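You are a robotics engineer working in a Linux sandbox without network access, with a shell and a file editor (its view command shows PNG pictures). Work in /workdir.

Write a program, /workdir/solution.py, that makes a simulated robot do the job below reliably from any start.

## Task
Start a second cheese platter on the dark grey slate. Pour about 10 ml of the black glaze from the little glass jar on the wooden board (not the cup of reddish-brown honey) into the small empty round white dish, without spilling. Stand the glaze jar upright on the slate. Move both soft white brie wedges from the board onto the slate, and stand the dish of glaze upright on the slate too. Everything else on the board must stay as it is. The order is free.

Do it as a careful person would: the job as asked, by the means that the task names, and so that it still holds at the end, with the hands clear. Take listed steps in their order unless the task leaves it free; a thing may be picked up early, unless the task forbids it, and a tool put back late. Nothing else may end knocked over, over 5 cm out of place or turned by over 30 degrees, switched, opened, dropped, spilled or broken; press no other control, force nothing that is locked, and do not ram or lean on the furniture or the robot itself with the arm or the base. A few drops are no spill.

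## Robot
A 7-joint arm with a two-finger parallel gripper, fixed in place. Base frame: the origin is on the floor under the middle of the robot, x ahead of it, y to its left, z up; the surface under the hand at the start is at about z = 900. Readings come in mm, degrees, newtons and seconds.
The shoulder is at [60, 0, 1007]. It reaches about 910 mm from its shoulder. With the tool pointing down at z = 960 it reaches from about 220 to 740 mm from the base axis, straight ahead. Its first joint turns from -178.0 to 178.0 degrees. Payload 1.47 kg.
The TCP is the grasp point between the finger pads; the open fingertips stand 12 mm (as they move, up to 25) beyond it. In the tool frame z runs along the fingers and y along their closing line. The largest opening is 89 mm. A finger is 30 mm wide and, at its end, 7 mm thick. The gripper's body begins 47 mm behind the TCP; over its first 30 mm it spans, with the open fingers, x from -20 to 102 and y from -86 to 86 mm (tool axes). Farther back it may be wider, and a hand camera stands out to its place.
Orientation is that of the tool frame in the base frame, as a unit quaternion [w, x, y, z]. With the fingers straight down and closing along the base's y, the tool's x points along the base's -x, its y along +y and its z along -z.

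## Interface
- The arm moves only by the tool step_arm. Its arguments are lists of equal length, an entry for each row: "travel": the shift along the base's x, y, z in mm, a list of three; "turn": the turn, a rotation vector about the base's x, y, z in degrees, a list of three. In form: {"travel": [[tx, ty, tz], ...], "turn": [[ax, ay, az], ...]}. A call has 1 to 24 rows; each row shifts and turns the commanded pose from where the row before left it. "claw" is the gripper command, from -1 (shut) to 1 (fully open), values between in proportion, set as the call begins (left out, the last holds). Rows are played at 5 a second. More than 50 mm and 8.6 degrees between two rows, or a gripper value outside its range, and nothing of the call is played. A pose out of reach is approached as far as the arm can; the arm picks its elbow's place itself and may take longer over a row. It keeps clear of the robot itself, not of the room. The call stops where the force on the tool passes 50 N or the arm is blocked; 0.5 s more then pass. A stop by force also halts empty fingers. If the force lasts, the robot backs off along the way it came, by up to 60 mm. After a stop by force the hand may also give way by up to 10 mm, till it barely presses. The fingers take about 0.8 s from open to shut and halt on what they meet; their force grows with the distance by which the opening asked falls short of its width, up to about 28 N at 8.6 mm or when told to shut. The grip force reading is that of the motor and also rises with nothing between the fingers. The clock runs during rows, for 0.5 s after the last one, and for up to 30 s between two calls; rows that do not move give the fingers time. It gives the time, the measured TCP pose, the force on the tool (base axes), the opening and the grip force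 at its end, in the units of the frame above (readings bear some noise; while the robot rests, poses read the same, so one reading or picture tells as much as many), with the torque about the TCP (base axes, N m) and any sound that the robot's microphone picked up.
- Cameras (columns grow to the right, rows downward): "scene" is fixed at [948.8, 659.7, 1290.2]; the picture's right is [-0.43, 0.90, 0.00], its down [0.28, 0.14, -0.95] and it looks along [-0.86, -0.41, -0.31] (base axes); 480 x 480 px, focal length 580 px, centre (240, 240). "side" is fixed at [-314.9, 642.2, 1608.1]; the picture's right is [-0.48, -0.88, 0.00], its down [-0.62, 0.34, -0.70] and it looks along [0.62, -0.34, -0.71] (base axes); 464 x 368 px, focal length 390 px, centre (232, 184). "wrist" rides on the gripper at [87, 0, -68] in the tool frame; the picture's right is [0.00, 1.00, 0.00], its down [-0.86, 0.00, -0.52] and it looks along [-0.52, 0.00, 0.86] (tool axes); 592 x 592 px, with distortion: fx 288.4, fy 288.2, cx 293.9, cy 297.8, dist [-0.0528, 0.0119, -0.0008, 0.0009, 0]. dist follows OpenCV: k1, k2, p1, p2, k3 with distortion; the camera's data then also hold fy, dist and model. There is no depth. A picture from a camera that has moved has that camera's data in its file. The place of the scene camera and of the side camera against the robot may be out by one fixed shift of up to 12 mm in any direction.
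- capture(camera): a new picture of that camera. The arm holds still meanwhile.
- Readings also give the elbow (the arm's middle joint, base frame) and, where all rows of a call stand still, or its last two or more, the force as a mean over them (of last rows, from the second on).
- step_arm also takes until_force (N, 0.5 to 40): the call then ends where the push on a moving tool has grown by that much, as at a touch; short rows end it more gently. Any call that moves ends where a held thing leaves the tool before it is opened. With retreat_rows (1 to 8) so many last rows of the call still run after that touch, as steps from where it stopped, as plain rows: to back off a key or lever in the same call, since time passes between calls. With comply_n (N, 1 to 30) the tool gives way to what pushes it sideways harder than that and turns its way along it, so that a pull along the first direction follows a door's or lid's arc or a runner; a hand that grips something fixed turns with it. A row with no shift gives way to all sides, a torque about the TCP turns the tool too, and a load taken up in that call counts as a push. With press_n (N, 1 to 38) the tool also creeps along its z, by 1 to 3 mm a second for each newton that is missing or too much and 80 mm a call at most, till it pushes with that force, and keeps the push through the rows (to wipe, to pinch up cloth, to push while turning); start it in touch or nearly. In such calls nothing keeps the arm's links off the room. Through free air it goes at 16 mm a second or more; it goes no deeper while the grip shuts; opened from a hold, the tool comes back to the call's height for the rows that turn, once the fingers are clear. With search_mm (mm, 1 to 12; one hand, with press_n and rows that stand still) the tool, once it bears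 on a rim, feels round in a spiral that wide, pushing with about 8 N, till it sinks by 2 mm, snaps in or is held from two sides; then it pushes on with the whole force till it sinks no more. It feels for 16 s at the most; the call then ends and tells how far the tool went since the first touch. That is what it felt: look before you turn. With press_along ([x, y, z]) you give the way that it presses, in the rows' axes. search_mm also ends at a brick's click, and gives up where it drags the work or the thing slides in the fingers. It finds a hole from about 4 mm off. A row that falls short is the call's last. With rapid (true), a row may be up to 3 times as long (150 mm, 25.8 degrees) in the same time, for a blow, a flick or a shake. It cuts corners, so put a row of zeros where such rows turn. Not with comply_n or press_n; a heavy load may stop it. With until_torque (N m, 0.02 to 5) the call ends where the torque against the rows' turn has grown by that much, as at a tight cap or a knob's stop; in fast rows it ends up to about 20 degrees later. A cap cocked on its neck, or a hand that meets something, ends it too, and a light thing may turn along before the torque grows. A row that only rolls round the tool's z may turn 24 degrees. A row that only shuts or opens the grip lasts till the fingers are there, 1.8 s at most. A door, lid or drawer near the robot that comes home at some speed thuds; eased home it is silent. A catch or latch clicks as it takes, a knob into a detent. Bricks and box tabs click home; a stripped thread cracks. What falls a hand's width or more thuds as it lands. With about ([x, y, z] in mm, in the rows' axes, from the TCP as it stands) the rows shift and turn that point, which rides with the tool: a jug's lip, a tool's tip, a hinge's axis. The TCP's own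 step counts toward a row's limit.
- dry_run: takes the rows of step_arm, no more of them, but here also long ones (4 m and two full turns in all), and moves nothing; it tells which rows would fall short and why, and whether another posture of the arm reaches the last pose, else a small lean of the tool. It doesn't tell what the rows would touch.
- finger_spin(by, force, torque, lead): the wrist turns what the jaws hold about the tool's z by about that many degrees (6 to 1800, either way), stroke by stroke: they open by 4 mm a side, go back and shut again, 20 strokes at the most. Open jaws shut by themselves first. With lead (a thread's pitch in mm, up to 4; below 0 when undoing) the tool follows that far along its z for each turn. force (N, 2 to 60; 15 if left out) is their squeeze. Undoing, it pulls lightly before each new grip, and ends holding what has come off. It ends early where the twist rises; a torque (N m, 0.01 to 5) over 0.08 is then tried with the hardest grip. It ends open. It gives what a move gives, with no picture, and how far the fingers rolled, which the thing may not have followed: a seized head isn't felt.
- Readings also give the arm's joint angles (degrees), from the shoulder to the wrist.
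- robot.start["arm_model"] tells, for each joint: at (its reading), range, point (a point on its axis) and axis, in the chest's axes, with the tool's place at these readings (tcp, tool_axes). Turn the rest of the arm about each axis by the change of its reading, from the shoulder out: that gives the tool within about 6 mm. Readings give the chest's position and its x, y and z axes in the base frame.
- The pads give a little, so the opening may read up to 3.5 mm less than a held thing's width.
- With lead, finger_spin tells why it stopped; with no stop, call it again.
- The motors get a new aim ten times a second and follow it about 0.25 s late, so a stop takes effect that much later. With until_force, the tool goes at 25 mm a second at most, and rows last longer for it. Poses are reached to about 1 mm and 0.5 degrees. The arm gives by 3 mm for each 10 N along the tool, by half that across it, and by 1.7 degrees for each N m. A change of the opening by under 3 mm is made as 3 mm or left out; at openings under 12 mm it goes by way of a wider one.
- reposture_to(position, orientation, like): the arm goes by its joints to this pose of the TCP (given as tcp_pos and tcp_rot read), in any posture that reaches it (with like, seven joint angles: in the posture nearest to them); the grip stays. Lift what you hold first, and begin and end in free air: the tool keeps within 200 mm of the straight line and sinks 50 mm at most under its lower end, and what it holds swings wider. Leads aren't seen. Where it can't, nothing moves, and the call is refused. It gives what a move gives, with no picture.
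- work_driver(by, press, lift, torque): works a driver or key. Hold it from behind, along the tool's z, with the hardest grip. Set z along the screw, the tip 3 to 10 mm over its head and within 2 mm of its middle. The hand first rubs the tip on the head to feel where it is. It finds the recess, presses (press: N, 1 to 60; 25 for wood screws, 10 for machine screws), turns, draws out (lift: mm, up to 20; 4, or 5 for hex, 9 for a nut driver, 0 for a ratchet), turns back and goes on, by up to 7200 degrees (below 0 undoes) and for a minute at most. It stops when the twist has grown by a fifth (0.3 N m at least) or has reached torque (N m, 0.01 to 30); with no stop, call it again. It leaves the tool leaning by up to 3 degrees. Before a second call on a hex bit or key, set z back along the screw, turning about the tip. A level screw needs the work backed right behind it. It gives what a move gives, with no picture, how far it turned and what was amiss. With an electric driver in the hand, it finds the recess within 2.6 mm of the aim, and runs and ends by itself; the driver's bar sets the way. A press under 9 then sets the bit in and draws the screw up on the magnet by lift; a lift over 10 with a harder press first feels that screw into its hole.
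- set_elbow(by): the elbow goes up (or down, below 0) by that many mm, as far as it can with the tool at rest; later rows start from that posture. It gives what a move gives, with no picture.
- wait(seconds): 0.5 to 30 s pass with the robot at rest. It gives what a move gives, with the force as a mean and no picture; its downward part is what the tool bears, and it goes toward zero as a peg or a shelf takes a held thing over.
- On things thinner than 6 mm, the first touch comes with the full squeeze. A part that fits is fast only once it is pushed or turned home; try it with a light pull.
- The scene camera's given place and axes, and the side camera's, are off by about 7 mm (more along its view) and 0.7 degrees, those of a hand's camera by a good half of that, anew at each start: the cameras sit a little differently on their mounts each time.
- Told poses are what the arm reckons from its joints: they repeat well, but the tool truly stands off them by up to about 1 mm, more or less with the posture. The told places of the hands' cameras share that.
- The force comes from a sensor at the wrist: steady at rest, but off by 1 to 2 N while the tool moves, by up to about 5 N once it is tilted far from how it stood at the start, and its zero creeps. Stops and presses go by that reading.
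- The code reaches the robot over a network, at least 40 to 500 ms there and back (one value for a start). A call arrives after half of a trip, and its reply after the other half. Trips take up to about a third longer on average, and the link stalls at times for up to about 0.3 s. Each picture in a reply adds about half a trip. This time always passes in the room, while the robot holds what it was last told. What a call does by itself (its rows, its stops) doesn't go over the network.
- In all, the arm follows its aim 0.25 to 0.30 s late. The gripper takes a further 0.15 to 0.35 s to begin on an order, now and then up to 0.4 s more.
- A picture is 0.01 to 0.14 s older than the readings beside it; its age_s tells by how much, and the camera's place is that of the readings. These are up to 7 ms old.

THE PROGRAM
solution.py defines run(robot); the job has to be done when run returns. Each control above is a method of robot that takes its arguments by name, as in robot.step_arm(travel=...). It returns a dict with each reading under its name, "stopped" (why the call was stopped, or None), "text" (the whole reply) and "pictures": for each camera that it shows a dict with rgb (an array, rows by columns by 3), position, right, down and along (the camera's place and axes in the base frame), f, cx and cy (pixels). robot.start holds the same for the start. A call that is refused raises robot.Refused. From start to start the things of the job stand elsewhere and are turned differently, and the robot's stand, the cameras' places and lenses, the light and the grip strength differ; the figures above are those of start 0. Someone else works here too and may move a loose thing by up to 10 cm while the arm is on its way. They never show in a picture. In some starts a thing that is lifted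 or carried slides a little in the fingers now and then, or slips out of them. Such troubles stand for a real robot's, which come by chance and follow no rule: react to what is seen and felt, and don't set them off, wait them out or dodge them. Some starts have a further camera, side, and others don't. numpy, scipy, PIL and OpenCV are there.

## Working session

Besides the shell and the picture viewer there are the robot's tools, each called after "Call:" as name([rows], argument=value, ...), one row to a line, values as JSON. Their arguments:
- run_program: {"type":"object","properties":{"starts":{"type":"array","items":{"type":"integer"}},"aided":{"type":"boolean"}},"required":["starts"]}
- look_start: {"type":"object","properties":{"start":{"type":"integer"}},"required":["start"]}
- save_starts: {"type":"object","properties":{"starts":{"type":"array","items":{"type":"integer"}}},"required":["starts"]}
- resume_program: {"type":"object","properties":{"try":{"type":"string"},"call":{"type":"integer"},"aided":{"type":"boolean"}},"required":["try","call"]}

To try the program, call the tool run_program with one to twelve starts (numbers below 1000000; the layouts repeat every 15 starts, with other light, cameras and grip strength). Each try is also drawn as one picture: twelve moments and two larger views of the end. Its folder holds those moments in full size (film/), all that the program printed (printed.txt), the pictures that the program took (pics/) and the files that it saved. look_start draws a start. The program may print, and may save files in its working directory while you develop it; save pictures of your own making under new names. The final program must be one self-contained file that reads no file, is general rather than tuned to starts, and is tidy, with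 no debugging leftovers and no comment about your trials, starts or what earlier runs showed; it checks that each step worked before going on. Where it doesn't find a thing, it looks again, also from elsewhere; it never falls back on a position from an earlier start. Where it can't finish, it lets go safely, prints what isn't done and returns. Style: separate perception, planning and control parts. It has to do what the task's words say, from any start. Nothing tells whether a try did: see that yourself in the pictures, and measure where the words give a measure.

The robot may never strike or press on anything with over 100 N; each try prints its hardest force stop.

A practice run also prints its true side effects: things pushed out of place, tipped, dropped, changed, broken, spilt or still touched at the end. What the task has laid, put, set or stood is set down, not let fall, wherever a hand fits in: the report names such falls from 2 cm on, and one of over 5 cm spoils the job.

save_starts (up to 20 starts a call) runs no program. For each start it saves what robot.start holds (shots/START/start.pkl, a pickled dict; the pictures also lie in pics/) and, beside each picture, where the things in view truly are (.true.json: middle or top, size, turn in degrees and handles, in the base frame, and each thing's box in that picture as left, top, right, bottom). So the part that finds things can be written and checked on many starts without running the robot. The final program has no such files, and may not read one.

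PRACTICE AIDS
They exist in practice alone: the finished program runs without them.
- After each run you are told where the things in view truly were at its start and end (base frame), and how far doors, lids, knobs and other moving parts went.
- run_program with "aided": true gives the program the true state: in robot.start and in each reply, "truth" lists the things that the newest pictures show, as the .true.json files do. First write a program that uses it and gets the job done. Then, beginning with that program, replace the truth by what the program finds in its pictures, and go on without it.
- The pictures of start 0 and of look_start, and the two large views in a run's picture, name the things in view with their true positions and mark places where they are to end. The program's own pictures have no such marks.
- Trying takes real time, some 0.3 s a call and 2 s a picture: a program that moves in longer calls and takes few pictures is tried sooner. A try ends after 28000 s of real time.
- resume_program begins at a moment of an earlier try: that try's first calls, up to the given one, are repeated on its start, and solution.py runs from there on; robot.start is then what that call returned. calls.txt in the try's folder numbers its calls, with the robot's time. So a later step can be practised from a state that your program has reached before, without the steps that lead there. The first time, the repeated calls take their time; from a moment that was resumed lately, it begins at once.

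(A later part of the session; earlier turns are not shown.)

```bash
cd /workdir && ls && ls runs/025_start78 runs/025_start78/pics && cat runs/025_start78/printed.txt && cat runs/025_start78/calls.txt && wc -l src/*
```

```text
build.sh
dev
pics
runs
shots
solution.py
src
start0
tmp
tr.sh
runs/025_start78:
calls.txt
err.pkl
film
film.png
log.pkl
pics
printed.txt
solution.py
trace.txt

runs/025_start78/pics:
000_scene.json
000_scene.png
000_side.json
000_side.png
000_wrist.json
000_wrist.png
002_wrist.json
002_wrist.png
005_wrist.json
005_wrist.png
007_wrist.json
007_wrist.png
009_wrist.json
009_wrist.png
012_wrist.json
012_wrist.png
Stopped: the board and the slate were not both found.
Not done: the glaze is not poured; a dish is not on the slate; a glaze jar is not on the slate; a brie wedge is not on the slate; a brie wedge is not on the slate.
slides 0 []
t 14.4 
1 3.7 s reposture_to
2 3.8 s capture
3 5.4 s reposture_to
4 5.5 s capture
5 7.8 s reposture_to
6 7.9 s capture
7 9.7 s reposture_to
8 9.8 s capture
9 14.4 s reposture_to
10 14.4 s capture
  129 src/00_head.py
  137 src/10_camera.py
  356 src/12_find.py
  237 src/20_reach.py
  154 src/30_arm.py
  354 src/40_task.py
 1367 total
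```

```bash
cd /workdir && cat src/00_head.py src/10_camera.py src/12_find.py
```

```text
"""Start a second cheese platter on the slate.

The empty dish goes onto the slate first, so that nothing brimming is carried. The glaze is
poured into it there, the jar is stood beside it and the two brie wedges follow.
Lengths are in mm, angles in degrees, forces in N, all in the robot's base frame.
"""
from collections.abc import Callable
from contextlib import suppress
from copy import copy
from dataclasses import dataclass, replace
from functools import cached_property
from itertools import chain, combinations, product, repeat

import cv2
import numpy as np
from scipy import ndimage
from scipy.optimize import least_squares
from scipy.spatial import distance
from scipy.spatial.transform import Rotation

# ------------------------------------------------------------------ the things and the hand

COUNTER_Z = 900.0
BOARD_Z = COUNTER_Z + 16.0
SLATE_Z = COUNTER_Z + 9.0
FOOD_TOP_Z = BOARD_Z + 50.0
SLATE_HALF = np.array([150.0, 100.0])
DISH_RADIUS, DISH_HEIGHT = 42.5, 29.5
JAR_RADIUS, JAR_LIP_RADIUS, JAR_BORE_RADIUS, JAR_HEIGHT = 21.0, 17.0, 13.7, 39.0
GLAZE_LEVEL, POOL_LEVEL = 35.0, 10.0  # above the foot of the jar and of the dish
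WEDGE_HEIGHT = 19.0

SHOULDER = np.array([60.0, 0.0, 1007.0])
FULL_OPENING = 89.0
FINGER_HALF_WIDTH = 15.0
UP = np.array([0.0, 0.0, 1.0])
TCP = np.zeros(3)


class Trouble(Exception):
    """A step did not work; the text says why."""


class OutOfReach(Trouble):
    """The arm fell short of a pose without meeting anything."""


# ------------------------------------------------------------------ geometry

def sin(angle):
    return np.sin(np.radians(angle))


def cos(angle):
    return np.cos(np.radians(angle))


def wrap(angle):
    return (angle + 180.0) % 360.0 - 180.0


def toward(angle):
    """The level unit vector at this angle from the base's x."""
    return np.array([cos(angle), sin(angle), 0.0])


def angle_of(vector):
    return float(np.degrees(np.arctan2(vector[1], vector[0])))


def bearing(point):
    """The direction in which the shoulder sees a point."""
    return angle_of(point[:2] - SHOULDER[:2])


def apart(a, b):
    """The level distance between two points."""
    return float(np.hypot(a[0] - b[0], a[1] - b[1]))


def at_height(point, z):
    return np.array([point[0], point[1], z])


def turned(rotation_vector):
    return Rotation.from_rotvec(rotation_vector, degrees=True).as_matrix()


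def turn_between(before, after):
    return Rotation.from_matrix(after @ before.T).as_rotvec(degrees=True)


def finger_length(opening):
    """How far the fingertips stand beyond the TCP; they swing on 55 mm links."""
    return np.sqrt(55.0 ** 2 - (35.5 - (FULL_OPENING - opening) / 2) ** 2) - 30.0


@dataclass(frozen=True)
class Pose:
    """A pose of the tool. The camera's side of the hand faces `heading`; from straight down,
    the fingers swing toward the heading by `lean` and then about it by `roll`."""
    pos: np.ndarray
    heading: float
    lean: float
    roll: float = 0.0

    @cached_property
    def rot(self):
        ahead = toward(self.heading)
        across = np.cross(ahead, UP)
        down = np.column_stack([ahead, across, -UP])
        return turned(ahead * self.roll) @ turned(across * self.lean) @ down

    def point(self, local):
        return self.pos + np.asarray(local) @ self.rot.T

    def local(self, point):
        return (point - self.pos) @ self.rot

    def moved(self, shift):
        return replace(self, pos=self.pos + shift)


def pose_with(local, point, heading, lean, roll=0.0):
    """The pose in which the tool's point `local` lies at `point`."""
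    pose = Pose(np.asarray(point, float), heading, lean, roll)
    return pose.moved(-pose.rot @ local)


# ------------------------------------------------------------------ perception: cameras

@dataclass
class Plan:
    """A picture redrawn as a map of one level plane; rows run along x and columns along y."""
    rgb: np.ndarray
    seen: np.ndarray
    corner: np.ndarray
    step: float

    def points(self, rows, columns):
        return self.corner + self.step * np.stack([rows, columns, np.zeros_like(rows)], -1)

    def sample(self, layer, points):
        """The values of `layer`, an array of the map's shape, at these points."""
        cells = (np.asarray(points)[..., :2] - self.corner[:2]) / self.step
        return ndimage.map_coordinates(layer.astype(np.float32), np.moveaxis(cells, -1, 0), order=1)

    @property
    def grid(self):
        return self.points(*np.indices(self.seen.shape))

    @property
    def grey(self):
        return self.rgb.mean(axis=2)

    @property
    def saturation(self):
        return np.ptp(self.rgb, axis=2) / (self.rgb.max(axis=2) + 0.05)


class View:
    """One picture and its camera. Colours are scaled so that the bare counter reads about 1."""

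    def __init__(self, picture, hand=None):
        self.raw = np.ascontiguousarray(picture["rgb"], np.uint8)
        self.matrix = np.array([[picture["f"], 0, picture["cx"]],
                                [0, picture.get("fy", picture["f"]), picture["cy"]], [0, 0, 1]], float)
        self.distortion = np.array(picture.get("dist", np.zeros(5)), float)
        self.told = (np.array(picture["position"], float),
                     Rotation.from_matrix(np.column_stack([picture[axis] for axis in ("right", "down", "along")])).as_matrix())
        self.correct(np.zeros(6))
        self.clear = np.ones(self.raw.shape[:2], np.uint8)
        if hand is not None:
            self._hide_hand(*hand)
        self.rgb = self.raw.astype(np.float32) / self._white()

    def correct(self, error):
        """Apply the camera's mounting error: a shift and a turn in its own axes."""
        pos, rot = self.told
        self.pos, self.rot = pos + rot @ error[:3], rot @ turned(error[3:])

    def _hide_hand(self, pos, rot, opening):
        inner, tip = opening / 2 - 4.0, finger_length(opening) + 4.0
        finger = [(x, y, z) for x in (-19.0, 19.0) for y, z in
                  ((inner, tip), (inner + 18.0, tip), (inner + 28.0, -22.0), (inner, -25.0))]
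        link = [(x, y, z) for x in (-21.0, 21.0) for y, z in
                ((inner, -20.0), (inner + 30.0, -18.0), (85.0, -50.0), (22.0, -47.0))]
        body = [(x, y, z) for y in (-90.0, -45.0, 0.0, 45.0, 90.0) for x, z in ((38.0, -44.0), (25.0, -75.0))]
        for part in (finger, link, body):
            for mirror in (1.0, -1.0):
                pixels = self.pixels(pos + (np.array(part) * [1.0, mirror, 1.0]) @ rot.T)
                cv2.fillConvexPoly(self.clear, cv2.convexHull(pixels.astype(np.int32)), 0)

    def _white(self):
        colours = self.raw[self.clear > 0][::7].astype(np.float32)
        top = colours.max(axis=1)
        plain = colours[np.ptp(colours, axis=1) < 0.22 * top]
        return np.median(plain[plain.mean(axis=1) >= 0.6 * np.percentile(plain.mean(axis=1), 97)], axis=0)

    def pixels(self, points):
        local = (np.asarray(points, float) - self.pos) @ self.rot
        depth = np.maximum(local[..., 2], 1.0)
        x, y = np.clip(local[..., 0] / depth, -2, 2), np.clip(local[..., 1] / depth, -2, 2)
        k1, k2, p1, p2, k3 = self.distortion
        r = x * x + y * y
        gain = 1 + r * (k1 + r * (k2 + r * k3))
        bent = np.stack([x * gain + 2 * p1 * x * y + p2 * (r + 2 * x * x),
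                         y * gain + 2 * p2 * x * y + p1 * (r + 2 * y * y)], -1)
        return bent * self.matrix.diagonal()[:2] + self.matrix[:2, 2]

    def rays(self, pixels):
        """Unit rays through these pixels, in the camera's own axes."""
        flat = cv2.undistortPointsIter(np.asarray(pixels, float).reshape(-1, 1, 2), self.matrix, self.distortion,
                                       None, None, (cv2.TERM_CRITERIA_COUNT, 20, 0.0)).reshape(-1, 2)
        rays = np.column_stack([flat, np.ones(len(flat))])
        return rays / np.linalg.norm(rays, axis=1, keepdims=True)

    def colours(self, points):
        """The colours at a two-dimensional array of points, and which of them are in sight."""
        pixels = self.pixels(points).astype(np.float32)
        return (cv2.remap(self.rgb, pixels, None, cv2.INTER_LINEAR),
                cv2.remap(self.clear, pixels, None, cv2.INTER_NEAREST) > 0)

    def plan(self, centre, half, step):
        """The map of a square about `centre`, at its height."""
        cells = 2 * int(half / step) + 1
        corner = centre - step * (cells // 2) * np.array([1.0, 1.0, 0.0])
        plan = Plan(None, np.empty((cells, cells), bool), corner, step)
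        plan.rgb, plan.seen = self.colours(plan.grid)
        return plan


def meet_rays(a, rays_a, b, rays_b):
    """Where pairs of rays from two views come closest, and by how many pixels they miss."""
    da, db, base = rays_a @ a.rot.T, rays_b @ b.rot.T, b.pos - a.pos
    c = np.sum(da * db, axis=1)
    reach = (da @ base - c * (db @ base)) / (1 - c * c + 1e-9)
    normal = np.cross(da, db)
    gap = normal @ base / (np.linalg.norm(normal, axis=1) + 1e-9)
    return a.pos + da * reach[:, None], gap / np.maximum(reach, 1.0) * a.matrix[0, 0]


def mounting_error(views):
    """The error in the hand camera's mounting that makes these views of one scene agree."""
    sift = cv2.SIFT_create(contrastThreshold=0.015, enable_precise_upscale=True)
    found = [sift.detectAndCompute(cv2.cvtColor(view.raw, cv2.COLOR_RGB2GRAY), view.clear) for view in views]
    marks = [(view, view.rays([spot.pt for spot in spots]), looks)
             for view, (spots, looks) in zip(views, found) if len(spots) > 10]
    pairs = []
    for (a, rays_a, looks_a), (b, rays_b, looks_b) in combinations(marks, 2):
        matches = np.array([(best.queryIdx, best.trainIdx) for best, second in cv2.BFMatcher().knnMatch(looks_a, looks_b, k=2)
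                            if best.distance < 0.75 * second.distance], int).reshape(-1, 2)
        rays_a, rays_b = rays_a[matches[:, 0]], rays_b[matches[:, 1]]
        points, miss = meet_rays(a, rays_a, b, rays_b)
        sound = (np.abs(miss) < 15.0) & (np.abs(points[:, 2] - COUNTER_Z - 25.0) < 55.0)
        if sound.sum() > 8:
            pairs.append((a, rays_a[sound], b, rays_b[sound]))

    def misfit(error):
        for view in views:
            view.correct(error)
        return np.concatenate([meet_rays(*pair)[1] for pair in pairs] + [error[:3] / 4.0, error[3:] / 0.4])

    error = least_squares(misfit, np.zeros(6), loss="cauchy", f_scale=0.7).x
    misfit(error)
    return error
# ------------------------------------------------------------------ perception: things

SPOKES = np.array([toward(angle) for angle in range(0, 360, 5)])


@dataclass(frozen=True)
class Thing:
    """A thing where it stands: the middle of its foot, its outline there, and its height."""
    foot: np.ndarray
    outline: np.ndarray
    height: float

    def covers(self, point):
        return cv2.pointPolygonTest(self.outline[:, :2].astype(np.float32), (float(point[0]), float(point[1])), False) > 0

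    def shift_to(self, other):
        """How far the outline has moved, at the most."""
        return float(distance.cdist(self.outline[:, :2], other.outline[:, :2]).min(axis=1).max())


def round_thing(middle, ground, radius, height):
    foot = at_height(middle, ground)
    return Thing(foot, foot + radius * SPOKES, height)


def ramp(value, zero, one):
    return np.clip((value - zero) / (one - zero), 0.0, 1.0)


def offsets(half, step):
    """The x and y of the cells of a square kernel."""
    return np.meshgrid(*[step * np.arange(-int(half / step), int(half / step) + 1)] * 2, indexing="ij")


def spread(layer, kernel):
    return cv2.filter2D(layer.astype(np.float32), -1, kernel.astype(np.float32), borderType=cv2.BORDER_CONSTANT)


def mean_in(layer, region):
    return spread(layer, region / region.sum())


def ring(inner, outer, step):
    radius = np.hypot(*offsets(outer, step))
    return (radius >= inner) & (radius <= outer)


def peaks(plan, score, least, spacing):
    """The points of the map at which `score` peaks above `least`, best first."""
    highest = ndimage.maximum_filter(score, size=int(2 * spacing / plan.step) + 1)
    rows, columns = np.nonzero((score == highest) & (score > least))
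    order = np.argsort(-score[rows, columns])
    return plan.points(rows[order], columns[order])


def blend(plans, layers):
    """The mean of each map's layer over the maps that show a cell."""
    return sum(layer * plan.seen for plan, layer in zip(plans, layers)) / np.maximum(sum(plan.seen * 1.0 for plan in plans), 1.0)


def fit_edge(view, points, normals, levers, span):
    """Seek, along the normals, the edge at which the picture brightens, and explain its offsets
    by the columns of `levers`. Gives their weights and the share of the outline that agrees."""
    ways = np.linspace(-span, span, 33)
    rgb, seen = view.colours(points[:, None] + normals[:, None] * ways[:, None])
    slope = ndimage.gaussian_filter1d(rgb.mean(axis=2), 2.0, axis=1, order=1)
    sharp = seen.all(axis=1) & (slope.max(axis=1) > 0.004)
    if sharp.sum() < 12:
        return np.zeros(levers.shape[1]), 0.0
    found = ways[slope.argmax(axis=1)][sharp]
    fit = least_squares(lambda weights: levers[sharp] @ weights - found, np.zeros(levers.shape[1]),
                        loss="cauchy", f_scale=span / 8)
    return fit.x, float(np.sum(np.abs(fit.fun) < span / 4)) / len(points)


def fit_circle(view, centre, radius, brighter):
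    """Centre a level circle on an edge that is `brighter` outside (1) or inside (-1)."""
    levers = np.column_stack([brighter * SPOKES[:, :2], np.full(len(SPOKES), brighter)])
    for span in (5.0, 3.0):
        (dx, dy, growth), agreement = fit_edge(view, centre + radius * SPOKES, brighter * SPOKES, levers, span)
        centre = centre + [dx, dy, 0.0]
    return centre, agreement * (abs(growth) < 2.0)


def woodenness(plan):
    red, green, blue = np.moveaxis(plan.rgb + 0.02, -1, 0)
    return (green / red > 0.45) & (green / red < 0.85) & (blue / red > 0.25) & (blue <= green + 0.03) & (red < 1.05)


def wood_map(views, centre, half, step):
    plans = [view.plan(centre, half, step) for view in views]
    return plans[0], blend(plans, [woodenness(plan) & (plan.saturation > 0.33) for plan in plans])


def find_board(views):
    """The middle of the wood within the arm's reach, or None."""
    plan, wood = wood_map(views, at_height(SHOULDER, BOARD_Z), 900.0, 10.0)
    return next(iter(peaks(plan, mean_in(wood, ring(0.0, 200.0, 10.0)), 0.05, 300.0)), None)


def outline_board(views, middle):
    """The rectangle round the wood about `middle`."""
    plan, wood = wood_map(views, middle, 420.0, 3.0)
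    parts, _ = ndimage.label(ndimage.binary_closing(ndimage.binary_opening(wood > 0.5, iterations=2), iterations=6))
    cells = np.argwhere(parts == 1 + np.bincount(parts.ravel(), minlength=2)[1:].argmax())
    corners = plan.points(*cv2.boxPoints(cv2.minAreaRect(cells.astype(np.float32))).T)
    return Thing(at_height(middle, COUNTER_Z), corners, BOARD_Z - COUNTER_Z)


@dataclass(frozen=True)
class Slate:
    centre: np.ndarray
    yaw: float

    @property
    def axes(self):
        return np.array([toward(self.yaw), toward(self.yaw + 90.0)])

    def point(self, local):
        return self.centre + np.asarray(local) @ self.axes

    @property
    def corners(self):
        return self.point(SLATE_HALF * [(1, 1), (1, -1), (-1, -1), (-1, 1)])

    def local(self, points):
        return (points - self.centre) @ self.axes.T

    def margin(self, points):
        """How far inside the slate's edge these points lie."""
        return np.min(SLATE_HALF - np.abs(self.local(points)), axis=-1)


def find_slate(views):
    """The dark grey rectangle of the slate's size, or None."""
    step = 5.0
    plans = [view.plan(at_height(SHOULDER, SLATE_Z), 800.0, step) for view in views]
    slaty = blend(plans, [2 * ramp(plan.grey, 0.13, 0.2) * ramp(plan.grey, 0.8, 0.65)
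                          * ramp(plan.rgb[..., 2] - plan.rgb[..., 0], -0.02, 0.01) - 1 for plan in plans])
    x, y = offsets(220.0, step)
    best = 0.0, None
    for yaw in np.arange(0.0, 180.0, 4.0):
        margin = np.minimum(SLATE_HALF[0] - np.abs(x * cos(yaw) + y * sin(yaw)), SLATE_HALF[1] - np.abs(y * cos(yaw) - x * sin(yaw)))
        inside, around = margin > 0, (margin < 0) & (margin > -25.0)
        score = spread(slaty, inside / inside.sum() - around / around.sum())
        if score.max() > best[0]:
            best = score.max(), Slate(plans[0].points(*np.unravel_index(score.argmax(), score.shape)), yaw)
    if best[0] < 0.9:
        return None
    slate, agreement = max((fit_slate(view, best[1]) for view in views), key=lambda fit: fit[1])
    return slate if agreement > 0.45 else None


def fit_slate(view, slate):
    along = np.linspace(-0.9, 0.9, 19)
    sides = [(sign * np.eye(2)[axis], share * np.eye(2)[1 - axis]) for axis in (0, 1) for sign in (1, -1) for share in along]
    for span in (16.0, 8.0):
        points = slate.point([(out + sideways) * SLATE_HALF for out, sideways in sides])
        normals = np.array([out for out, _ in sides]) @ slate.axes
        levers = np.column_stack([normals[:, :2], np.radians(np.cross(points - slate.centre, normals)[:, 2])])
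        (dx, dy, turn), agreement = fit_edge(view, points, normals, levers, span)
        slate = Slate(slate.centre + [dx, dy, 0.0], slate.yaw + turn)
    return slate, agreement


def edge_field(plan):
    """The map's edges as complex numbers of about unit size, the same for either side being brighter."""
    along_x, along_y = np.gradient(ndimage.gaussian_filter(plan.grey, 0.7))
    edge = (along_x + 1j * along_y) ** 2
    return edge * ndimage.binary_erosion(plan.seen, iterations=3) / (np.abs(edge) + (0.006 * plan.step) ** 2)


def roundness(plan, radius):
    """How well the map's edges run along a circle of this radius about each cell."""
    edge = edge_field(plan)
    x, y = offsets(radius + 2.5, plan.step)
    band = np.abs(np.hypot(x, y) - radius) <= 2.5
    kernel = band * np.exp(2j * np.arctan2(y, x)) / band.sum()
    return spread(edge.real, kernel.real) + spread(edge.imag, kernel.imag)


def find_dishes(view, near, within):
    """Round white dishes with no food in them that stand at the height of `near`, best first."""
    plan = view.plan(near + DISH_HEIGHT * UP, within + 50.0, 2.0 if within > 150.0 else 1.0)
    white = ramp(plan.grey, 0.3, 0.45) * ramp(plan.saturation, 0.22, 0.14) * plan.seen
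    wall = ring(33.0, 40.0, plan.step)
    food = mean_in((plan.saturation > 0.35) & plan.seen, ring(0.0, 36.0, plan.step))
    score = roundness(plan, DISH_RADIUS - 0.5) * (mean_in(white, wall) > 0.8 * mean_in(plan.seen, wall)) * (food < 0.15)
    fits = [fit_circle(view, guess, DISH_RADIUS, -1) for guess in peaks(plan, score, 0.25, 40.0)]
    return [round_thing(rim, near[2], DISH_RADIUS, DISH_HEIGHT) for rim, agreement in fits
            if agreement > 0.4 and apart(rim, near) < within]


def follow_dish(view, dish):
    """The dish measured anew, even where the jar hides half of it; None where it has gone."""
    rim, agreement = fit_circle(view, dish.foot + DISH_HEIGHT * UP, DISH_RADIUS, -1)
    return round_thing(rim, dish.foot[2], DISH_RADIUS, DISH_HEIGHT) if agreement > 0.3 and apart(rim, dish.foot) < 6.0 else None


def pool_radius(view, dish):
    """The radius of the pool of glaze in the dish, by its outer edge since glare may cover half of it."""
    middle, radii = dish.foot + POOL_LEVEL * UP, np.arange(0.0, 37.0, 0.25)
    points = middle + SPOKES[:, None] * radii[:, None]
    at_rim = points + (view.pos - points) * (DISH_HEIGHT - POOL_LEVEL) / (view.pos[2] - middle[2])
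    inside = np.linalg.norm((at_rim - middle)[..., :2], axis=2) < DISH_RADIUS - 3.0
    grey = view.colours(points)[0].mean(axis=2)
    grey /= np.percentile(grey[inside & (radii > 28.0)], 90)
    dark = inside & (grey < 0.36)
    area = np.sum(dark * radii * (radii < 21.0)) * 0.25 * 2 * np.pi / len(SPOKES)
    outermost = np.max(dark * radii, axis=1, keepdims=True)
    slope = ndimage.gaussian_filter1d(np.log(grey + 0.1), 2.5, axis=1, order=1) * inside * (np.abs(radii - outermost) < 2.0)
    edged = (slope.max(axis=1) > 0.03) & dark.any(axis=1)
    if area < 400.0 or edged.sum() < 20:
        return float(np.sqrt(area / np.pi))
    edges = SPOKES[edged, :2] * radii[slope.argmax(axis=1)[edged], None]
    fit = least_squares(lambda circle: np.linalg.norm(edges - circle[:2], axis=1) - circle[2],
                        [0.0, 0.0, np.median(np.hypot(*edges.T))], loss="cauchy", f_scale=0.8)
    return float(fit.x[2])


def find_jars(view, near, within):
    """The glass jar with black contents, if it stands at the height of `near`, as a list."""
    plan = view.plan(near + GLAZE_LEVEL * UP, within + 30.0, 1.0)
    disc, glass = ring(0.0, 11.0, plan.step), ring(14.0, 17.5, plan.step)
    black = mean_in(ramp(plan.grey, 0.5, 0.35) * ramp(plan.rgb[..., 0] - plan.rgb[..., 2], 0.07, 0.03) * plan.seen, disc)
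    colourless = mean_in(ramp(np.ptp(plan.rgb, axis=2), 0.17, 0.1) * plan.seen, glass)
    contrast = 1 - mean_in(np.minimum(plan.grey, 0.5), disc) / (mean_in(plan.grey, glass) + 0.01)
    around = mean_in(plan.grey, ring(24.0, 30.0, plan.step))
    score = (ramp(black, 0.5, 0.85) * colourless * ramp(contrast, 0.05, 0.35) * ramp(around, 0.18, 0.26)
             * roundness(plan, JAR_BORE_RADIUS))
    best, jars = 0.27, []
    for guess in peaks(plan, score, 0.35, 20.0):
        middle, agreement = fit_circle(view, guess, JAR_BORE_RADIUS, 1)
        likeness = agreement * plan.sample(score, [guess])[0]
        if likeness > best and apart(middle, near) < within:
            best, jars = likeness, [round_thing(middle, near[2], JAR_RADIUS, JAR_HEIGHT)]
    return jars


def jar_slide(jar, gripped, later):
    """The shift of the upright jar in the fingers, from the picture that was taken as it was gripped
    to a later one. It is found by matching the lip, and given as if the jar still stood in its place."""
    later = copy(later)
    later.pos, later.rot = gripped.pos, gripped.rot
    lip, half, leeway, step = jar.foot + JAR_HEIGHT * UP, JAR_LIP_RADIUS + 2.0, 10.0, 0.5

    def shades(plan):
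        return np.log(np.clip(plan.grey, 0.1, 0.5)).astype(np.float32)

    pattern, mask = shades(gripped.plan(lip, half, step)), ring(11.0, half, step).astype(np.float32)
    drops = np.arange(-4.0, 37.0)
    match = np.nan_to_num([cv2.matchTemplate(shades(later.plan(lip - drop * UP, half + leeway, step)), pattern,
                                             cv2.TM_CCOEFF_NORMED, mask=mask) for drop in drops], posinf=0.0)
    drop, row, column = np.unravel_index(match.argmax(), match.shape)
    return np.array([row * step - leeway, column * step - leeway, -drops[drop]])


@dataclass(frozen=True)
class Wedge(Thing):
    """Its `corners` are those of the triangle round it, the tip first."""
    corners: np.ndarray


def wedge_from(points, ground):
    """The wedge that these points of a top face make, or None where the shape is another."""
    hull = cv2.convexHull(points[:, :2].astype(np.float32))
    area, corners = cv2.minEnclosingTriangle(hull)
    corners = np.array([at_height(corner, ground) for corner in corners[:, 0]])
    facing = np.linalg.norm(np.roll(corners, 1, axis=0) - np.roll(corners, 2, axis=0), axis=1)
    if not (cv2.contourArea(hull) > 0.85 * area and 25.0 < facing.min() < 55.0 and 55.0 < np.median(facing) and facing.max() < 100.0):
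        return None
    rim = np.array([at_height(point, ground) for point in hull[:, 0]])
    outline = np.vstack([np.linspace(a, b, int(apart(a, b)) + 1, endpoint=False) for a, b in zip(rim, np.roll(rim, -1, axis=0))])
    return Wedge(at_height(points.mean(axis=0), ground), outline, WEDGE_HEIGHT, corners[np.argsort(facing)])


def find_wedges(view, near, within):
    """Wedges with a white top that lie at the height of `near`, nearest first."""
    plan = view.plan(near + WEDGE_HEIGHT * UP, within + 50.0, 1.0 if within > 150.0 else 0.5)
    red, _, blue = np.moveaxis(ndimage.gaussian_filter(plan.rgb, (0.7, 0.7, 0)), -1, 0)
    whole, grid = ndimage.binary_erosion(plan.seen, iterations=3), plan.grid
    wedges = []
    for level in (0.85, 1.0, 1.1, 1.2, 0.7):
        white = ndimage.binary_closing((blue > level) & (blue > 0.93 * red) & plan.seen, iterations=2)
        cores, count = ndimage.label(ndimage.distance_transform_edt(white, plan.step) > 3.5)
        for core in 1 + np.nonzero(np.abs(np.bincount(cores.ravel())[1:] * plan.step ** 2 - 900.0) < 550.0)[0]:
            top = white & (ndimage.distance_transform_edt(cores != core, plan.step) < 5.5)
            wedge = wedge_from(grid[top], near[2]) if whole[top].all() else None
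            if wedge and all(apart(wedge.foot, other.foot) > 15.0 for other in wedges):
                wedges.append(wedge)
    return sorted((wedge for wedge in wedges if apart(wedge.foot, near) < within), key=lambda wedge: apart(wedge.foot, near))


# ------------------------------------------------------------------ perception: surroundings

def distance_from(plan, points):
    """For each cell of the map, its distance from the hull of these points; 0 inside."""
    outside = np.ones(plan.seen.shape, np.uint8)
    cells = np.round((points[:, 1::-1] - plan.corner[1::-1]) / plan.step).astype(np.int32)
    cv2.fillConvexPoly(outside, cv2.convexHull(cells), 0)
    return ndimage.distance_transform_edt(outside, plan.step) if not outside.all() else np.full(outside.shape, np.inf)


def bare_counter(plan):
    return (plan.saturation < 0.22) & (plan.grey > 0.45)


def bare_board(plan):
    """Wood of the board's own hue, which nuts and yellow cheese are not."""
    wood = woodenness(plan) & plan.seen
    if not wood.any():
        return wood
    red, green, blue = np.moveaxis(ndimage.gaussian_filter(plan.rgb, (1 / plan.step, 1 / plan.step, 0)), -1, 0)
    hue = (green - blue) / (np.abs(red - blue) + 0.02)
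    return wood & (np.abs(hue - np.median(hue[wood])) < 0.15) & (plan.grey > 0.4 * np.median(plan.grey[wood]))


def ground_at(point, board, slate):
    return SLATE_Z if slate.margin(point) > 0 else BOARD_Z if board.covers(point) else COUNTER_Z


def room_around(view, thing):
    """A function that tells how far points lie from the thing's neighbours, seen from above it."""
    plan = view.plan(thing.foot + 10.0 * UP, 110.0, 1.0)
    if thing.foot[2] == BOARD_Z:
        free = bare_board(plan)
    else:
        free = bare_counter(plan) if thing.foot[2] == COUNTER_Z else plan.grey < 0.7
    taken = ndimage.binary_opening(plan.seen & ~free & (distance_from(plan, thing.outline) > 5.0), iterations=2)
    taken[0, 0] = True
    room = ndimage.distance_transform_edt(~taken) - ndimage.distance_transform_edt(taken)
    return lambda points: plan.sample(room, points)


def terrain(views, board, slate, placed, lifted):
    """A function that gives the height of what lies under points between the lifted thing and the
    slate. Later views count over earlier ones; ground that is not seen to be bare counts as high."""
    middle, half, step = (lifted.foot + slate.centre) / 2, apart(lifted.foot, slate.centre) / 2 + 300.0, 2.5
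    plans = [[view.plan(at_height(middle, z), half, step) for z in (COUNTER_Z, BOARD_Z)] for view in views]
    plan = plans[0][0]
    from_board, from_slate = distance_from(plan, board.outline), distance_from(plan, slate.corners)
    mid_board = ndimage.distance_transform_edt(from_board == 0.0, step) > 12.0
    edges = (from_board < 18.0) & ~mid_board | (from_slate < 14.0)
    taken = np.ones(plan.seen.shape, bool)
    for view, (low, high) in zip(views, plans):
        steep = np.linalg.norm((plan.grid - view.pos)[..., :2], axis=2) < 1.2 * (view.pos[2] - COUNTER_Z)
        bare = np.where(mid_board, bare_board(high), bare_counter(low)) | edges
        taken = np.where(low.seen & high.seen & steep, ~bare, taken)
    taken &= distance_from(plan, lifted.outline) > 3.0 + 0.2 * lifted.height
    off_counter = distance_from(plan, np.vstack([board.outline, slate.corners, lifted.outline])) > 40.0
    height = np.select([ndimage.binary_opening(taken, iterations=2) | off_counter, from_board < 8.0, from_slate < 4.0],
                       [FOOD_TOP_Z, BOARD_Z, SLATE_Z], COUNTER_Z)
    for thing in placed:
        height[distance_from(plan, thing.outline) < 2.0] = thing.foot[2] + thing.height
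    height = ndimage.maximum_filter(height, size=3)
    return lambda points: FOOD_TOP_Z + plan.sample(height - FOOD_TOP_Z, points)
```

```bash
cd /workdir && cat src/20_reach.py src/30_arm.py
```

```text
# ------------------------------------------------------------------ planning

SWINGS = (0.0, -20.0, 20.0, -40.0, 40.0, -60.0, 60.0, -80.0, 80.0)
JAR_LEAN = 40.0
CARRY_CLEARANCE = 10.0


def reach_margin(pose):
    """By how much the wrist stays inside the shell in which the arm moves easily."""
    fingers = pose.rot[:, 2]
    wrist = pose.pos - 247.0 * fingers - SHOULDER
    forearm = toward(angle_of(wrist))
    offset = forearm - fingers * (forearm @ fingers)
    wrist = wrist - 76.0 * offset / np.linalg.norm(offset)
    stretch = np.linalg.norm(wrist)
    outward = wrist @ toward(bearing(pose.pos))
    return min(630.0 - stretch, stretch - 270.0, outward - 110.0)


def strain(*poses):
    """A cost for poses that are hard to reach or that turn the hand far from the arm's line."""
    return max(2.0 * max(0.0, -reach_margin(pose)) + 0.08 * abs(wrap(pose.heading - bearing(pose.pos))) for pose in poses)


def ranked(options):
    """The choices of (cost, choice) pairs, cheapest first."""
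    return [choice for _, choice in sorted(options, key=lambda option: option[0])]


def above(pose, z):
    """The pose lifted to at least `z`, and drawn in or out as far as the arm's reach asks."""
    lifted = pose.moved(max(0.0, z - pose.pos[2]) * UP)
    line = toward(bearing(pose.pos))
    return ranked((strain(lifted.moved(shift * line)) + 0.2 * abs(shift), lifted.moved(shift * line)) for shift in range(-100, 101, 20))[0]


def viewing_pose(camera, eye):
    """The pose with the hand camera at `eye` that looks down as straight as the arm's reach allows."""
    poses = [pose_with(camera, eye, bearing(eye) + swing, lean) for swing in SWINGS for lean in (10.0, 20.0, 30.0, 40.0)]
    return min(poses, key=lambda pose: strain(pose) + 0.25 * abs(pose.lean - 30.0))


def overview_eye(direction, radius=420.0):
    return at_height(SHOULDER, COUNTER_Z + 430.0) + radius * toward(direction)


def calibration_poses(camera, board):
    """Views of the board from several sides and slants."""
    line = bearing(board)
    return [min((pose_with(camera, board - back * toward(line) + height * UP, line + swing, lean) for back in range(least, 400, 20)), key=strain)
            for swing, lean, least, height in ((55.0, 20.0, 100, 275.0), (-55.0, 20.0, 100, 275.0),
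                                               (0.0, 50.0, 170, 265.0), (0.0, 25.0, 60, 225.0))]


def search_eyes(near):
    """Places to look from for a thing that was last seen at `near`."""
    line = bearing(near)
    close = at_height(SHOULDER, COUNTER_Z + 300.0) + np.clip(apart(near, SHOULDER) - 40.0, 380.0, 620.0) * toward(line)
    return [close] + [overview_eye(line + swing, radius) for radius in (520.0, 400.0) for swing in (0.0, -25.0, 25.0)]


@dataclass(frozen=True)
class Grasp:
    """Where the hand takes a thing, its opening on the way there and the width it should find."""
    pose: Pose
    opening: float
    width: float

    @property
    def fingers(self):
        """Points on the lower part of both open fingers, in the tool's axes."""
        inner, tip = self.opening / 2, finger_length(self.opening)
        return np.array([(x, side * y, z) for x in (-15.0, -5.0, 5.0, 15.0) for side in (-1, 1)
                         for y, z in ((inner, tip), (inner + 7.0, tip), (inner + 13.0, tip - 18.0))])


def fingertips_at(point, width, heading, lean, roll=0.0):
    return pose_with(np.array([0.0, 0.0, finger_length(width)]), point, heading, lean, roll)


def dish_grasps(dish):
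    """Pinches of the dish's wall, with the fingers slanted like it."""
    for swing, side, lean in product(SWINGS, (-1, 1), (15.0, 25.0)):
        heading = bearing(dish.foot) + swing
        wall = dish.foot + side * 36.7 * toward(heading - 90.0) + 15.0 * UP
        yield 0.3 * (lean - 15.0), Grasp(fingertips_at(wall, 6.0, heading, lean, side * 17.0), 28.0, 6.0)


def jar_grasps(jar):
    """Holds from behind and above, which leave the mouth free for pouring."""
    for swing in range(-60, 61, 10):
        heading = bearing(jar.foot) + swing
        tips = jar.foot + 7.7 * toward(heading) + 12.5 * UP
        yield 0.0, Grasp(fingertips_at(tips, 2 * JAR_RADIUS, heading, JAR_LEAN), 2 * JAR_RADIUS + 16.0, 2 * JAR_RADIUS)


def wedge_grasps(wedge):
    """One pad flat on a cut face and the other on the corner across from it."""
    tip = wedge.corners[0]
    for rear, other in (wedge.corners[1:], wedge.corners[:0:-1]):
        along = toward(angle_of(tip - rear))
        across = np.cross(UP, along)
        across *= np.sign((other - rear) @ across)
        forward, inward = (wedge.outline - rear) @ along, (wedge.outline - rear) @ across
        width = float(np.ptp(inward))
        corner = forward[inward > inward.max() - 0.5].mean()
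        flat_from = forward[inward < inward.min() + 1.5].min()
        for shift, flip, lean in product((-6.0, -3.0, 0.0, 3.0, 6.0), (0.0, 180.0), (0.0, 15.0, 25.0)):
            heading = bearing(rear) + wrap(angle_of(along) + flip - bearing(rear))
            low = 2.5 + FINGER_HALF_WIDTH * sin(lean)
            middle = rear + (corner + shift) * along + (inward.min() + width / 2) * across
            tips = middle + low * UP + (WEDGE_HEIGHT - low) / 2 * np.tan(np.radians(lean)) * toward(heading)
            cost = 0.6 * width + 0.3 * abs(shift - 3.0) + 0.1 * abs(lean - 15.0) + 2.0 * max(0.0, 6.0 - corner + flat_from)
            yield cost, Grasp(fingertips_at(tips, width, heading, lean), width + 13.0, width)


def grasp_options(grasps, room):
    """(cost, grasp) pairs that count the room for the fingers and the arm's reach."""
    return [(cost + strain(grasp.pose) - 2.5 * min(room(grasp.pose.point(grasp.fingers)).min(), 8.0), grasp)
            for cost, grasp in grasps]


def grasp_effort(grasps, room):
    return min(cost for cost, _ in grasp_options(grasps, room))


@dataclass(frozen=True)
class Hold:
    """A thing in the hand, by where it stood when it was taken and how it has slid since."""
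    thing: Thing
    grasp: Grasp
    slide: tuple = (0.0, 0.0, 0.0)

    def local(self, points):
        return self.grasp.pose.local(points + self.slide)

    def standing(self, spot, heading):
        """The pose in which the thing stands upright at `spot`."""
        return pose_with(self.local(self.thing.foot), spot, heading, self.grasp.pose.lean, self.grasp.pose.roll)

    def underside(self, pose, clearance):
        """Points that have to stay above the ground: under the gripper's links and body, and
        `clearance` under the thing and the shut fingers."""
        thing = self.thing_at(pose)
        rim = thing.outline[np.linspace(0, len(thing.outline), 40, endpoint=False).astype(int)]
        fingers = pose.point(replace(self.grasp, opening=self.grasp.width).fingers)
        links = [(x, side * (self.grasp.width / 2 + 26.0), -22.0) for x in (-16.0, 0.0, 16.0) for side in (-1, 1)]
        body = [(x, y, -47.0) for x in (-20.0, 20.0, 60.0, 102.0) for y in np.linspace(-86.0, 86.0, 7)]
        return np.vstack([np.vstack([rim, (rim[::4] + thing.foot) / 2, fingers]) - clearance * UP, pose.point(links + body)])

    def thing_at(self, pose):
        return Thing(pose.point(self.local(self.thing.foot)), pose.point(self.local(self.thing.outline)), self.thing.height)


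def set_down_poses(hold, slate, placed):
    """Poses that stand the held thing well inside the slate and clear of what is on it, best first."""
    taken = np.vstack([thing.outline[::3, :2] for thing in placed] + [[np.inf, np.inf]])
    options = []
    for u, v, swing in product(range(-105, 106, 15), range(-60, 61, 15), SWINGS):
        spot = slate.point((u, v))
        pose = hold.standing(spot, bearing(spot) + swing)
        outline = hold.thing_at(pose).outline[::3]
        gap = distance.cdist(np.vstack([outline, pose.point(hold.grasp.fingers)])[:, :2], taken).min()
        margin = slate.margin(outline).min()
        if gap > 8.0 and margin > 12.0 and not any(thing.covers(spot) for thing in placed):
            options.append((strain(pose) - min(gap, 25.0) - min(margin, 25.0) - 0.04 * np.hypot(u, v), pose))
    return ranked(options)


def shift_to_level_ground(hold, pose, heights):
    """The shortest level shift that takes the held thing over bare ground away from any edge. It
    needs no lift, which a thing that has slid down in the fingers might not stand."""
    thing, underside = hold.thing_at(pose), hold.underside(pose, -4.0)
    around = thing.foot + (distance.cdist([thing.foot], thing.outline).max() + 20.0) * SPOKES
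    on_counter = thing.foot[2] < COUNTER_Z + 4.0
    options = [(0.0 if on_counter else 200.0, np.zeros(3))]
    back = at_height(hold.thing.foot - thing.foot, 0.0)
    if np.linalg.norm(back) < 60.0 and thing.foot[2] > hold.thing.foot[2] - 4.0:
        options.append((np.linalg.norm(back), back))
    for shift in np.array(list(product(range(-120, 121, 10), range(-120, 121, 10), [0.0]))):
        under = heights(np.vstack([thing.outline, thing.foot]) + shift)
        ground = under.max()
        if ground < BOARD_Z + 0.5 and min(under.min(), heights(around + shift).min()) > ground - 0.5:
            way = underside + np.linspace(0.0, 1.0, 25)[:, None, None] * shift
            free = np.all(way[..., 2] > heights(way), axis=1)
            if free[-1] and free[free.argmax():].all():
                options.append((np.linalg.norm(shift) + 2.0 * abs(thing.foot[2] - ground), shift))
    return ranked(options)[0]


def legs_of(route, length):
    """The route cut into equal legs of at most this length."""
    way = np.cumsum([0.0] + [np.linalg.norm(b.pos - a.pos) for a, b in zip(route, route[1:])])
    cuts = np.searchsorted(way, np.linspace(0.0, way[-1], int(way[-1] / length) + 2)[1:-1]).tolist()
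    return [route[first:last] for first, last in zip([0] + cuts, cuts + [len(route)])]


def low_route(hold, start, end, heights):
    """The way from over `start` to over `end` on which the held thing stays lowest, so that it
    has least far to fall: a curve round what stands high, a little above all that it crosses."""
    a, b = hold.thing_at(start).foot, hold.thing_at(end).foot
    share = np.linspace(0.0, 1.0, 81)
    turn = (end.heading - start.heading) * (3 * share ** 2 - 2 * share ** 3)
    underside = hold.underside(hold.standing(np.zeros(3), start.heading), CARRY_CLEARANCE)
    underside = underside @ turned(np.outer(turn, UP)).transpose(0, 2, 1)
    bezier = np.column_stack([(1 - share) ** 3, 3 * share * (1 - share) ** 2, 3 * share ** 2 * (1 - share), share ** 3])
    handle = min(200.0, 0.7 * apart(a, b))
    handles = [np.zeros(3)] + [handle * toward(angle) for angle in range(0, 360, 30)]
    options = []
    for out, back in product(handles, handles):
        line = bezier @ [a, a + out, b + back, b]
        length = np.cumsum(np.linalg.norm(np.diff(line[:, :2], axis=0, prepend=line[:1, :2]), axis=1))
        least = (heights(line[:, None] + underside) - underside[..., 2]).max(axis=1)
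        ramps = least - np.maximum(np.abs(length[:, None] - length) - 6.0, 0.0)
        line[:, 2] = ramps.max(axis=1)
        reach = np.linalg.norm((line - SHOULDER)[:, :2], axis=1)
        awkward = max(0.0, min(300.0, reach[0], reach[-1]) - reach.min(), reach.max() - max(650.0, reach[0], reach[-1]))
        options.append((np.sum((line[1:, 2] - COUNTER_Z) * np.diff(length)) + 100.0 * awkward, line))
    return [hold.standing(spot, start.heading + swing) for spot, swing in zip(ranked(options)[0], turn)]


def lip_of(hold):
    """The point of the held jar's lip over which it pours, in the tool's axes."""
    return hold.local(hold.thing.foot + JAR_HEIGHT * UP + JAR_LIP_RADIUS * toward(hold.grasp.pose.heading))


def pour_pose(hold, dish, heading, tilt):
    """The jar tipped by `tilt`, its lip over the dish's middle and its foot just above the rim."""
    height = DISH_HEIGHT + 12.0 + JAR_HEIGHT * cos(tilt) + 5.0 * sin(tilt)
    return pose_with(lip_of(hold), dish.foot + 4.0 * toward(heading) + height * UP, heading, JAR_LEAN - tilt)


def pour_headings(hold, dish):
    headings = [bearing(dish.foot) + swing for swing in SWINGS]
    return ranked((strain(*(pour_pose(hold, dish, heading, tilt) for tilt in (0.0, 40.0, 80.0))), heading) for heading in headings)


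# ------------------------------------------------------------------ control

class Arm:
    """Moves the tool along smooth paths and keeps the latest readings."""
    ROWS_PER_SECOND = 5
    ROWS_PER_CALL = 22
    CLEAR_Z = BOARD_Z + 100.0  # the fingers pass over the food
    FREE_Z = BOARD_Z + 150.0  # also on a way that sags
    GENTLE_SQUEEZE = 4.7

    def __init__(self, robot):
        self.robot = robot
        self.reading = robot.start
        self.pose = None
        self._aim_at_reading()

    @property
    def opening(self):
        return self.reading["gripper_width"]

    @property
    def squeeze(self):
        return self.reading["grasp_force"]

    def measured(self):
        w, x, y, z = self.reading["tcp_rot"]
        return np.array(self.reading["tcp_pos"], float), Rotation.from_quat([x, y, z, w]).as_matrix()

    def _aim_at_reading(self):
        self.aim = self.measured()

    def _repose(self, pose):
        """Go by the joints to `pose`, with the elbow up and the wrist in the middle of its range;
        tells whether the arm found a way."""
        x, y, z, w = Rotation.from_matrix(pose.rot).as_quat().tolist()
        try:
            self.reading = self.robot.reposture_to(position=pose.pos.tolist(), orientation=[w, x, y, z],
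                                                   like=[bearing(pose.pos), -20, 0, 115, 0, 60, 0])
        except self.robot.Refused:
            return False
        self.pose = pose
        self._aim_at_reading()
        return True

    def rise(self, z=CLEAR_Z):
        if self.pose is not None and self.pose.pos[2] < z - 1.0:
            self.go(replace(self.pose, pos=at_height(self.pose.pos, z)))

    def travel(self, target):
        """Take the empty hand to `target`, over everything on the counter."""
        self.rise()
        if self.pose is None or apart(self.pose.pos, target.pos) > 120.0 or abs(self.pose.heading - target.heading) > 45.0:
            if self.pose is not None and self.pose.pos[2] < self.FREE_Z - 1.0:
                self.go(above(self.pose, self.FREE_Z))
            over = above(target, self.FREE_Z)
            midway = Pose(overview_eye(bearing(target.pos)) - 150.0 * UP, bearing(target.pos), 20.0)
            if not self._repose(over):
                if not self._repose(midway) and self.pose is None:
                    raise Trouble("the arm found no way from its first posture")
                self.go(over)
        self.go(target)

    def _rows(self, poses):
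        pos, rot = self.aim
        travel, turn = [], []
        for pose in poses:
            travel.append((pose.pos - pos).tolist())
            turn.append(turn_between(rot, pose.rot).tolist())
            pos, rot = pose.pos, pose.rot
        return {"travel": travel, "turn": turn}

    def _play(self, poses, **options):
        """Play a row for each pose; tells whether the call ran to its end."""
        self.reading = self.robot.step_arm(**self._rows(poses), **options)
        pos, rot = self.measured()
        self.pose = poses[-1]
        self.aim = self.pose.pos, self.pose.rot
        if self.reading["stopped"] is None and np.linalg.norm(pos - self.pose.pos) < 8.0:
            return True
        nearest = min(poses, key=lambda pose: np.linalg.norm(pose.pos - pos)
                      + 3.0 * np.linalg.norm(turn_between(rot, pose.rot)))
        self.pose = replace(nearest, pos=pos)
        self._aim_at_reading()
        return False

    def can_follow(self, poses):
        return "would fall short" not in self.robot.dry_run(**self._rows(poses))

    def go(self, target, speed=220.0, spin=38.0, about=TCP):
        self.follow([between(self.pose, target, share, about) for share in np.linspace(0, 1, 17)[1:]], speed, spin)

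    def follow(self, path, speed, spin, **guard):
        """Ease along the poses of `path`, at no more than `speed` and `spin` a second."""
        path = [self.pose] + path
        times = np.cumsum([0.0] + [max(np.linalg.norm(b.pos - a.pos) / speed, np.linalg.norm(turn_between(a.rot, b.rot)) / spin)
                                   for a, b in zip(path, path[1:])])
        if times[-1] < 0.002:
            return
        rows = int(np.ceil(times[-1] * self.ROWS_PER_SECOND * np.pi / 2))
        legs = -(-rows // self.ROWS_PER_CALL)
        rows = -(-rows // legs)
        eased = (1 - np.cos(np.pi * np.arange(1, rows + 1) / rows)) / 2
        for leg in range(legs):
            marks = np.interp((leg + eased) / legs * times[-1], times, np.arange(len(path)))
            poses = [between(path[int(mark)], path[int(np.ceil(mark))], mark % 1) for mark in marks]
            if not self._play(poses + poses[-1:], **guard):
                if self.reading["stopped"] is None:
                    raise OutOfReach("the arm does not reach that far")
                raise Trouble(f"the arm {self.reading['stopped']}")

    def feel(self, target, force, speed):
        """Creep straight to `target`; tells whether a touch of `force` ended the way early."""
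        start = self.pose
        rows = max(1, int(np.ceil(np.linalg.norm(target.pos - start.pos) / speed * self.ROWS_PER_SECOND)))
        poses = [between(start, target, row / rows) for row in range(1, rows + 1)]
        return not all(self._play(poses[first:first + self.ROWS_PER_CALL], until_force=force)
                       for first in range(0, rows, self.ROWS_PER_CALL))

    def grip(self, opening):
        """Set the opening, and give the fingers time to settle."""
        claw = float(np.clip(2 * opening / FULL_OPENING - 1, -1, 1))
        self.reading = self.robot.step_arm(travel=[[0, 0, 0]] * 2, turn=[[0, 0, 0]] * 2, claw=claw)
        self.rest(0.6)

    def pinch_gently(self, width):
        """Shut on a soft thing step by step, till the squeeze holds it but leaves no dent."""
        least_change, newtons_per_mm = 3.2, 1.2
        opening = width + 1.0
        self.grip(opening)
        for _ in range(8):
            missing = self.GENTLE_SQUEEZE - self.squeeze
            if abs(missing) < 1.0:
                break
            opening -= min(missing / newtons_per_mm, least_change)
            if missing / newtons_per_mm < least_change:
                self.grip(opening + 2 * least_change)
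            self.grip(opening)

    def rest(self, seconds):
        self.reading = self.robot.wait(seconds=seconds)


def between(start, end, share, about=TCP):
    """The pose part way from `start` to `end`; the tool's point `about` swings round the shoulder."""
    def mix(a, b):
        return a + (b - a) * share

    a, b = start.point(about), end.point(about)
    point = mix(a, b)
    if apart(a, b) > 200.0:
        point = at_height(SHOULDER, point[2]) + mix(apart(a, SHOULDER), apart(b, SHOULDER)) * toward(mix(bearing(a), bearing(b)))
    return pose_with(about, point, mix(start.heading, end.heading), mix(start.lean, end.lean), mix(start.roll, end.roll))
```

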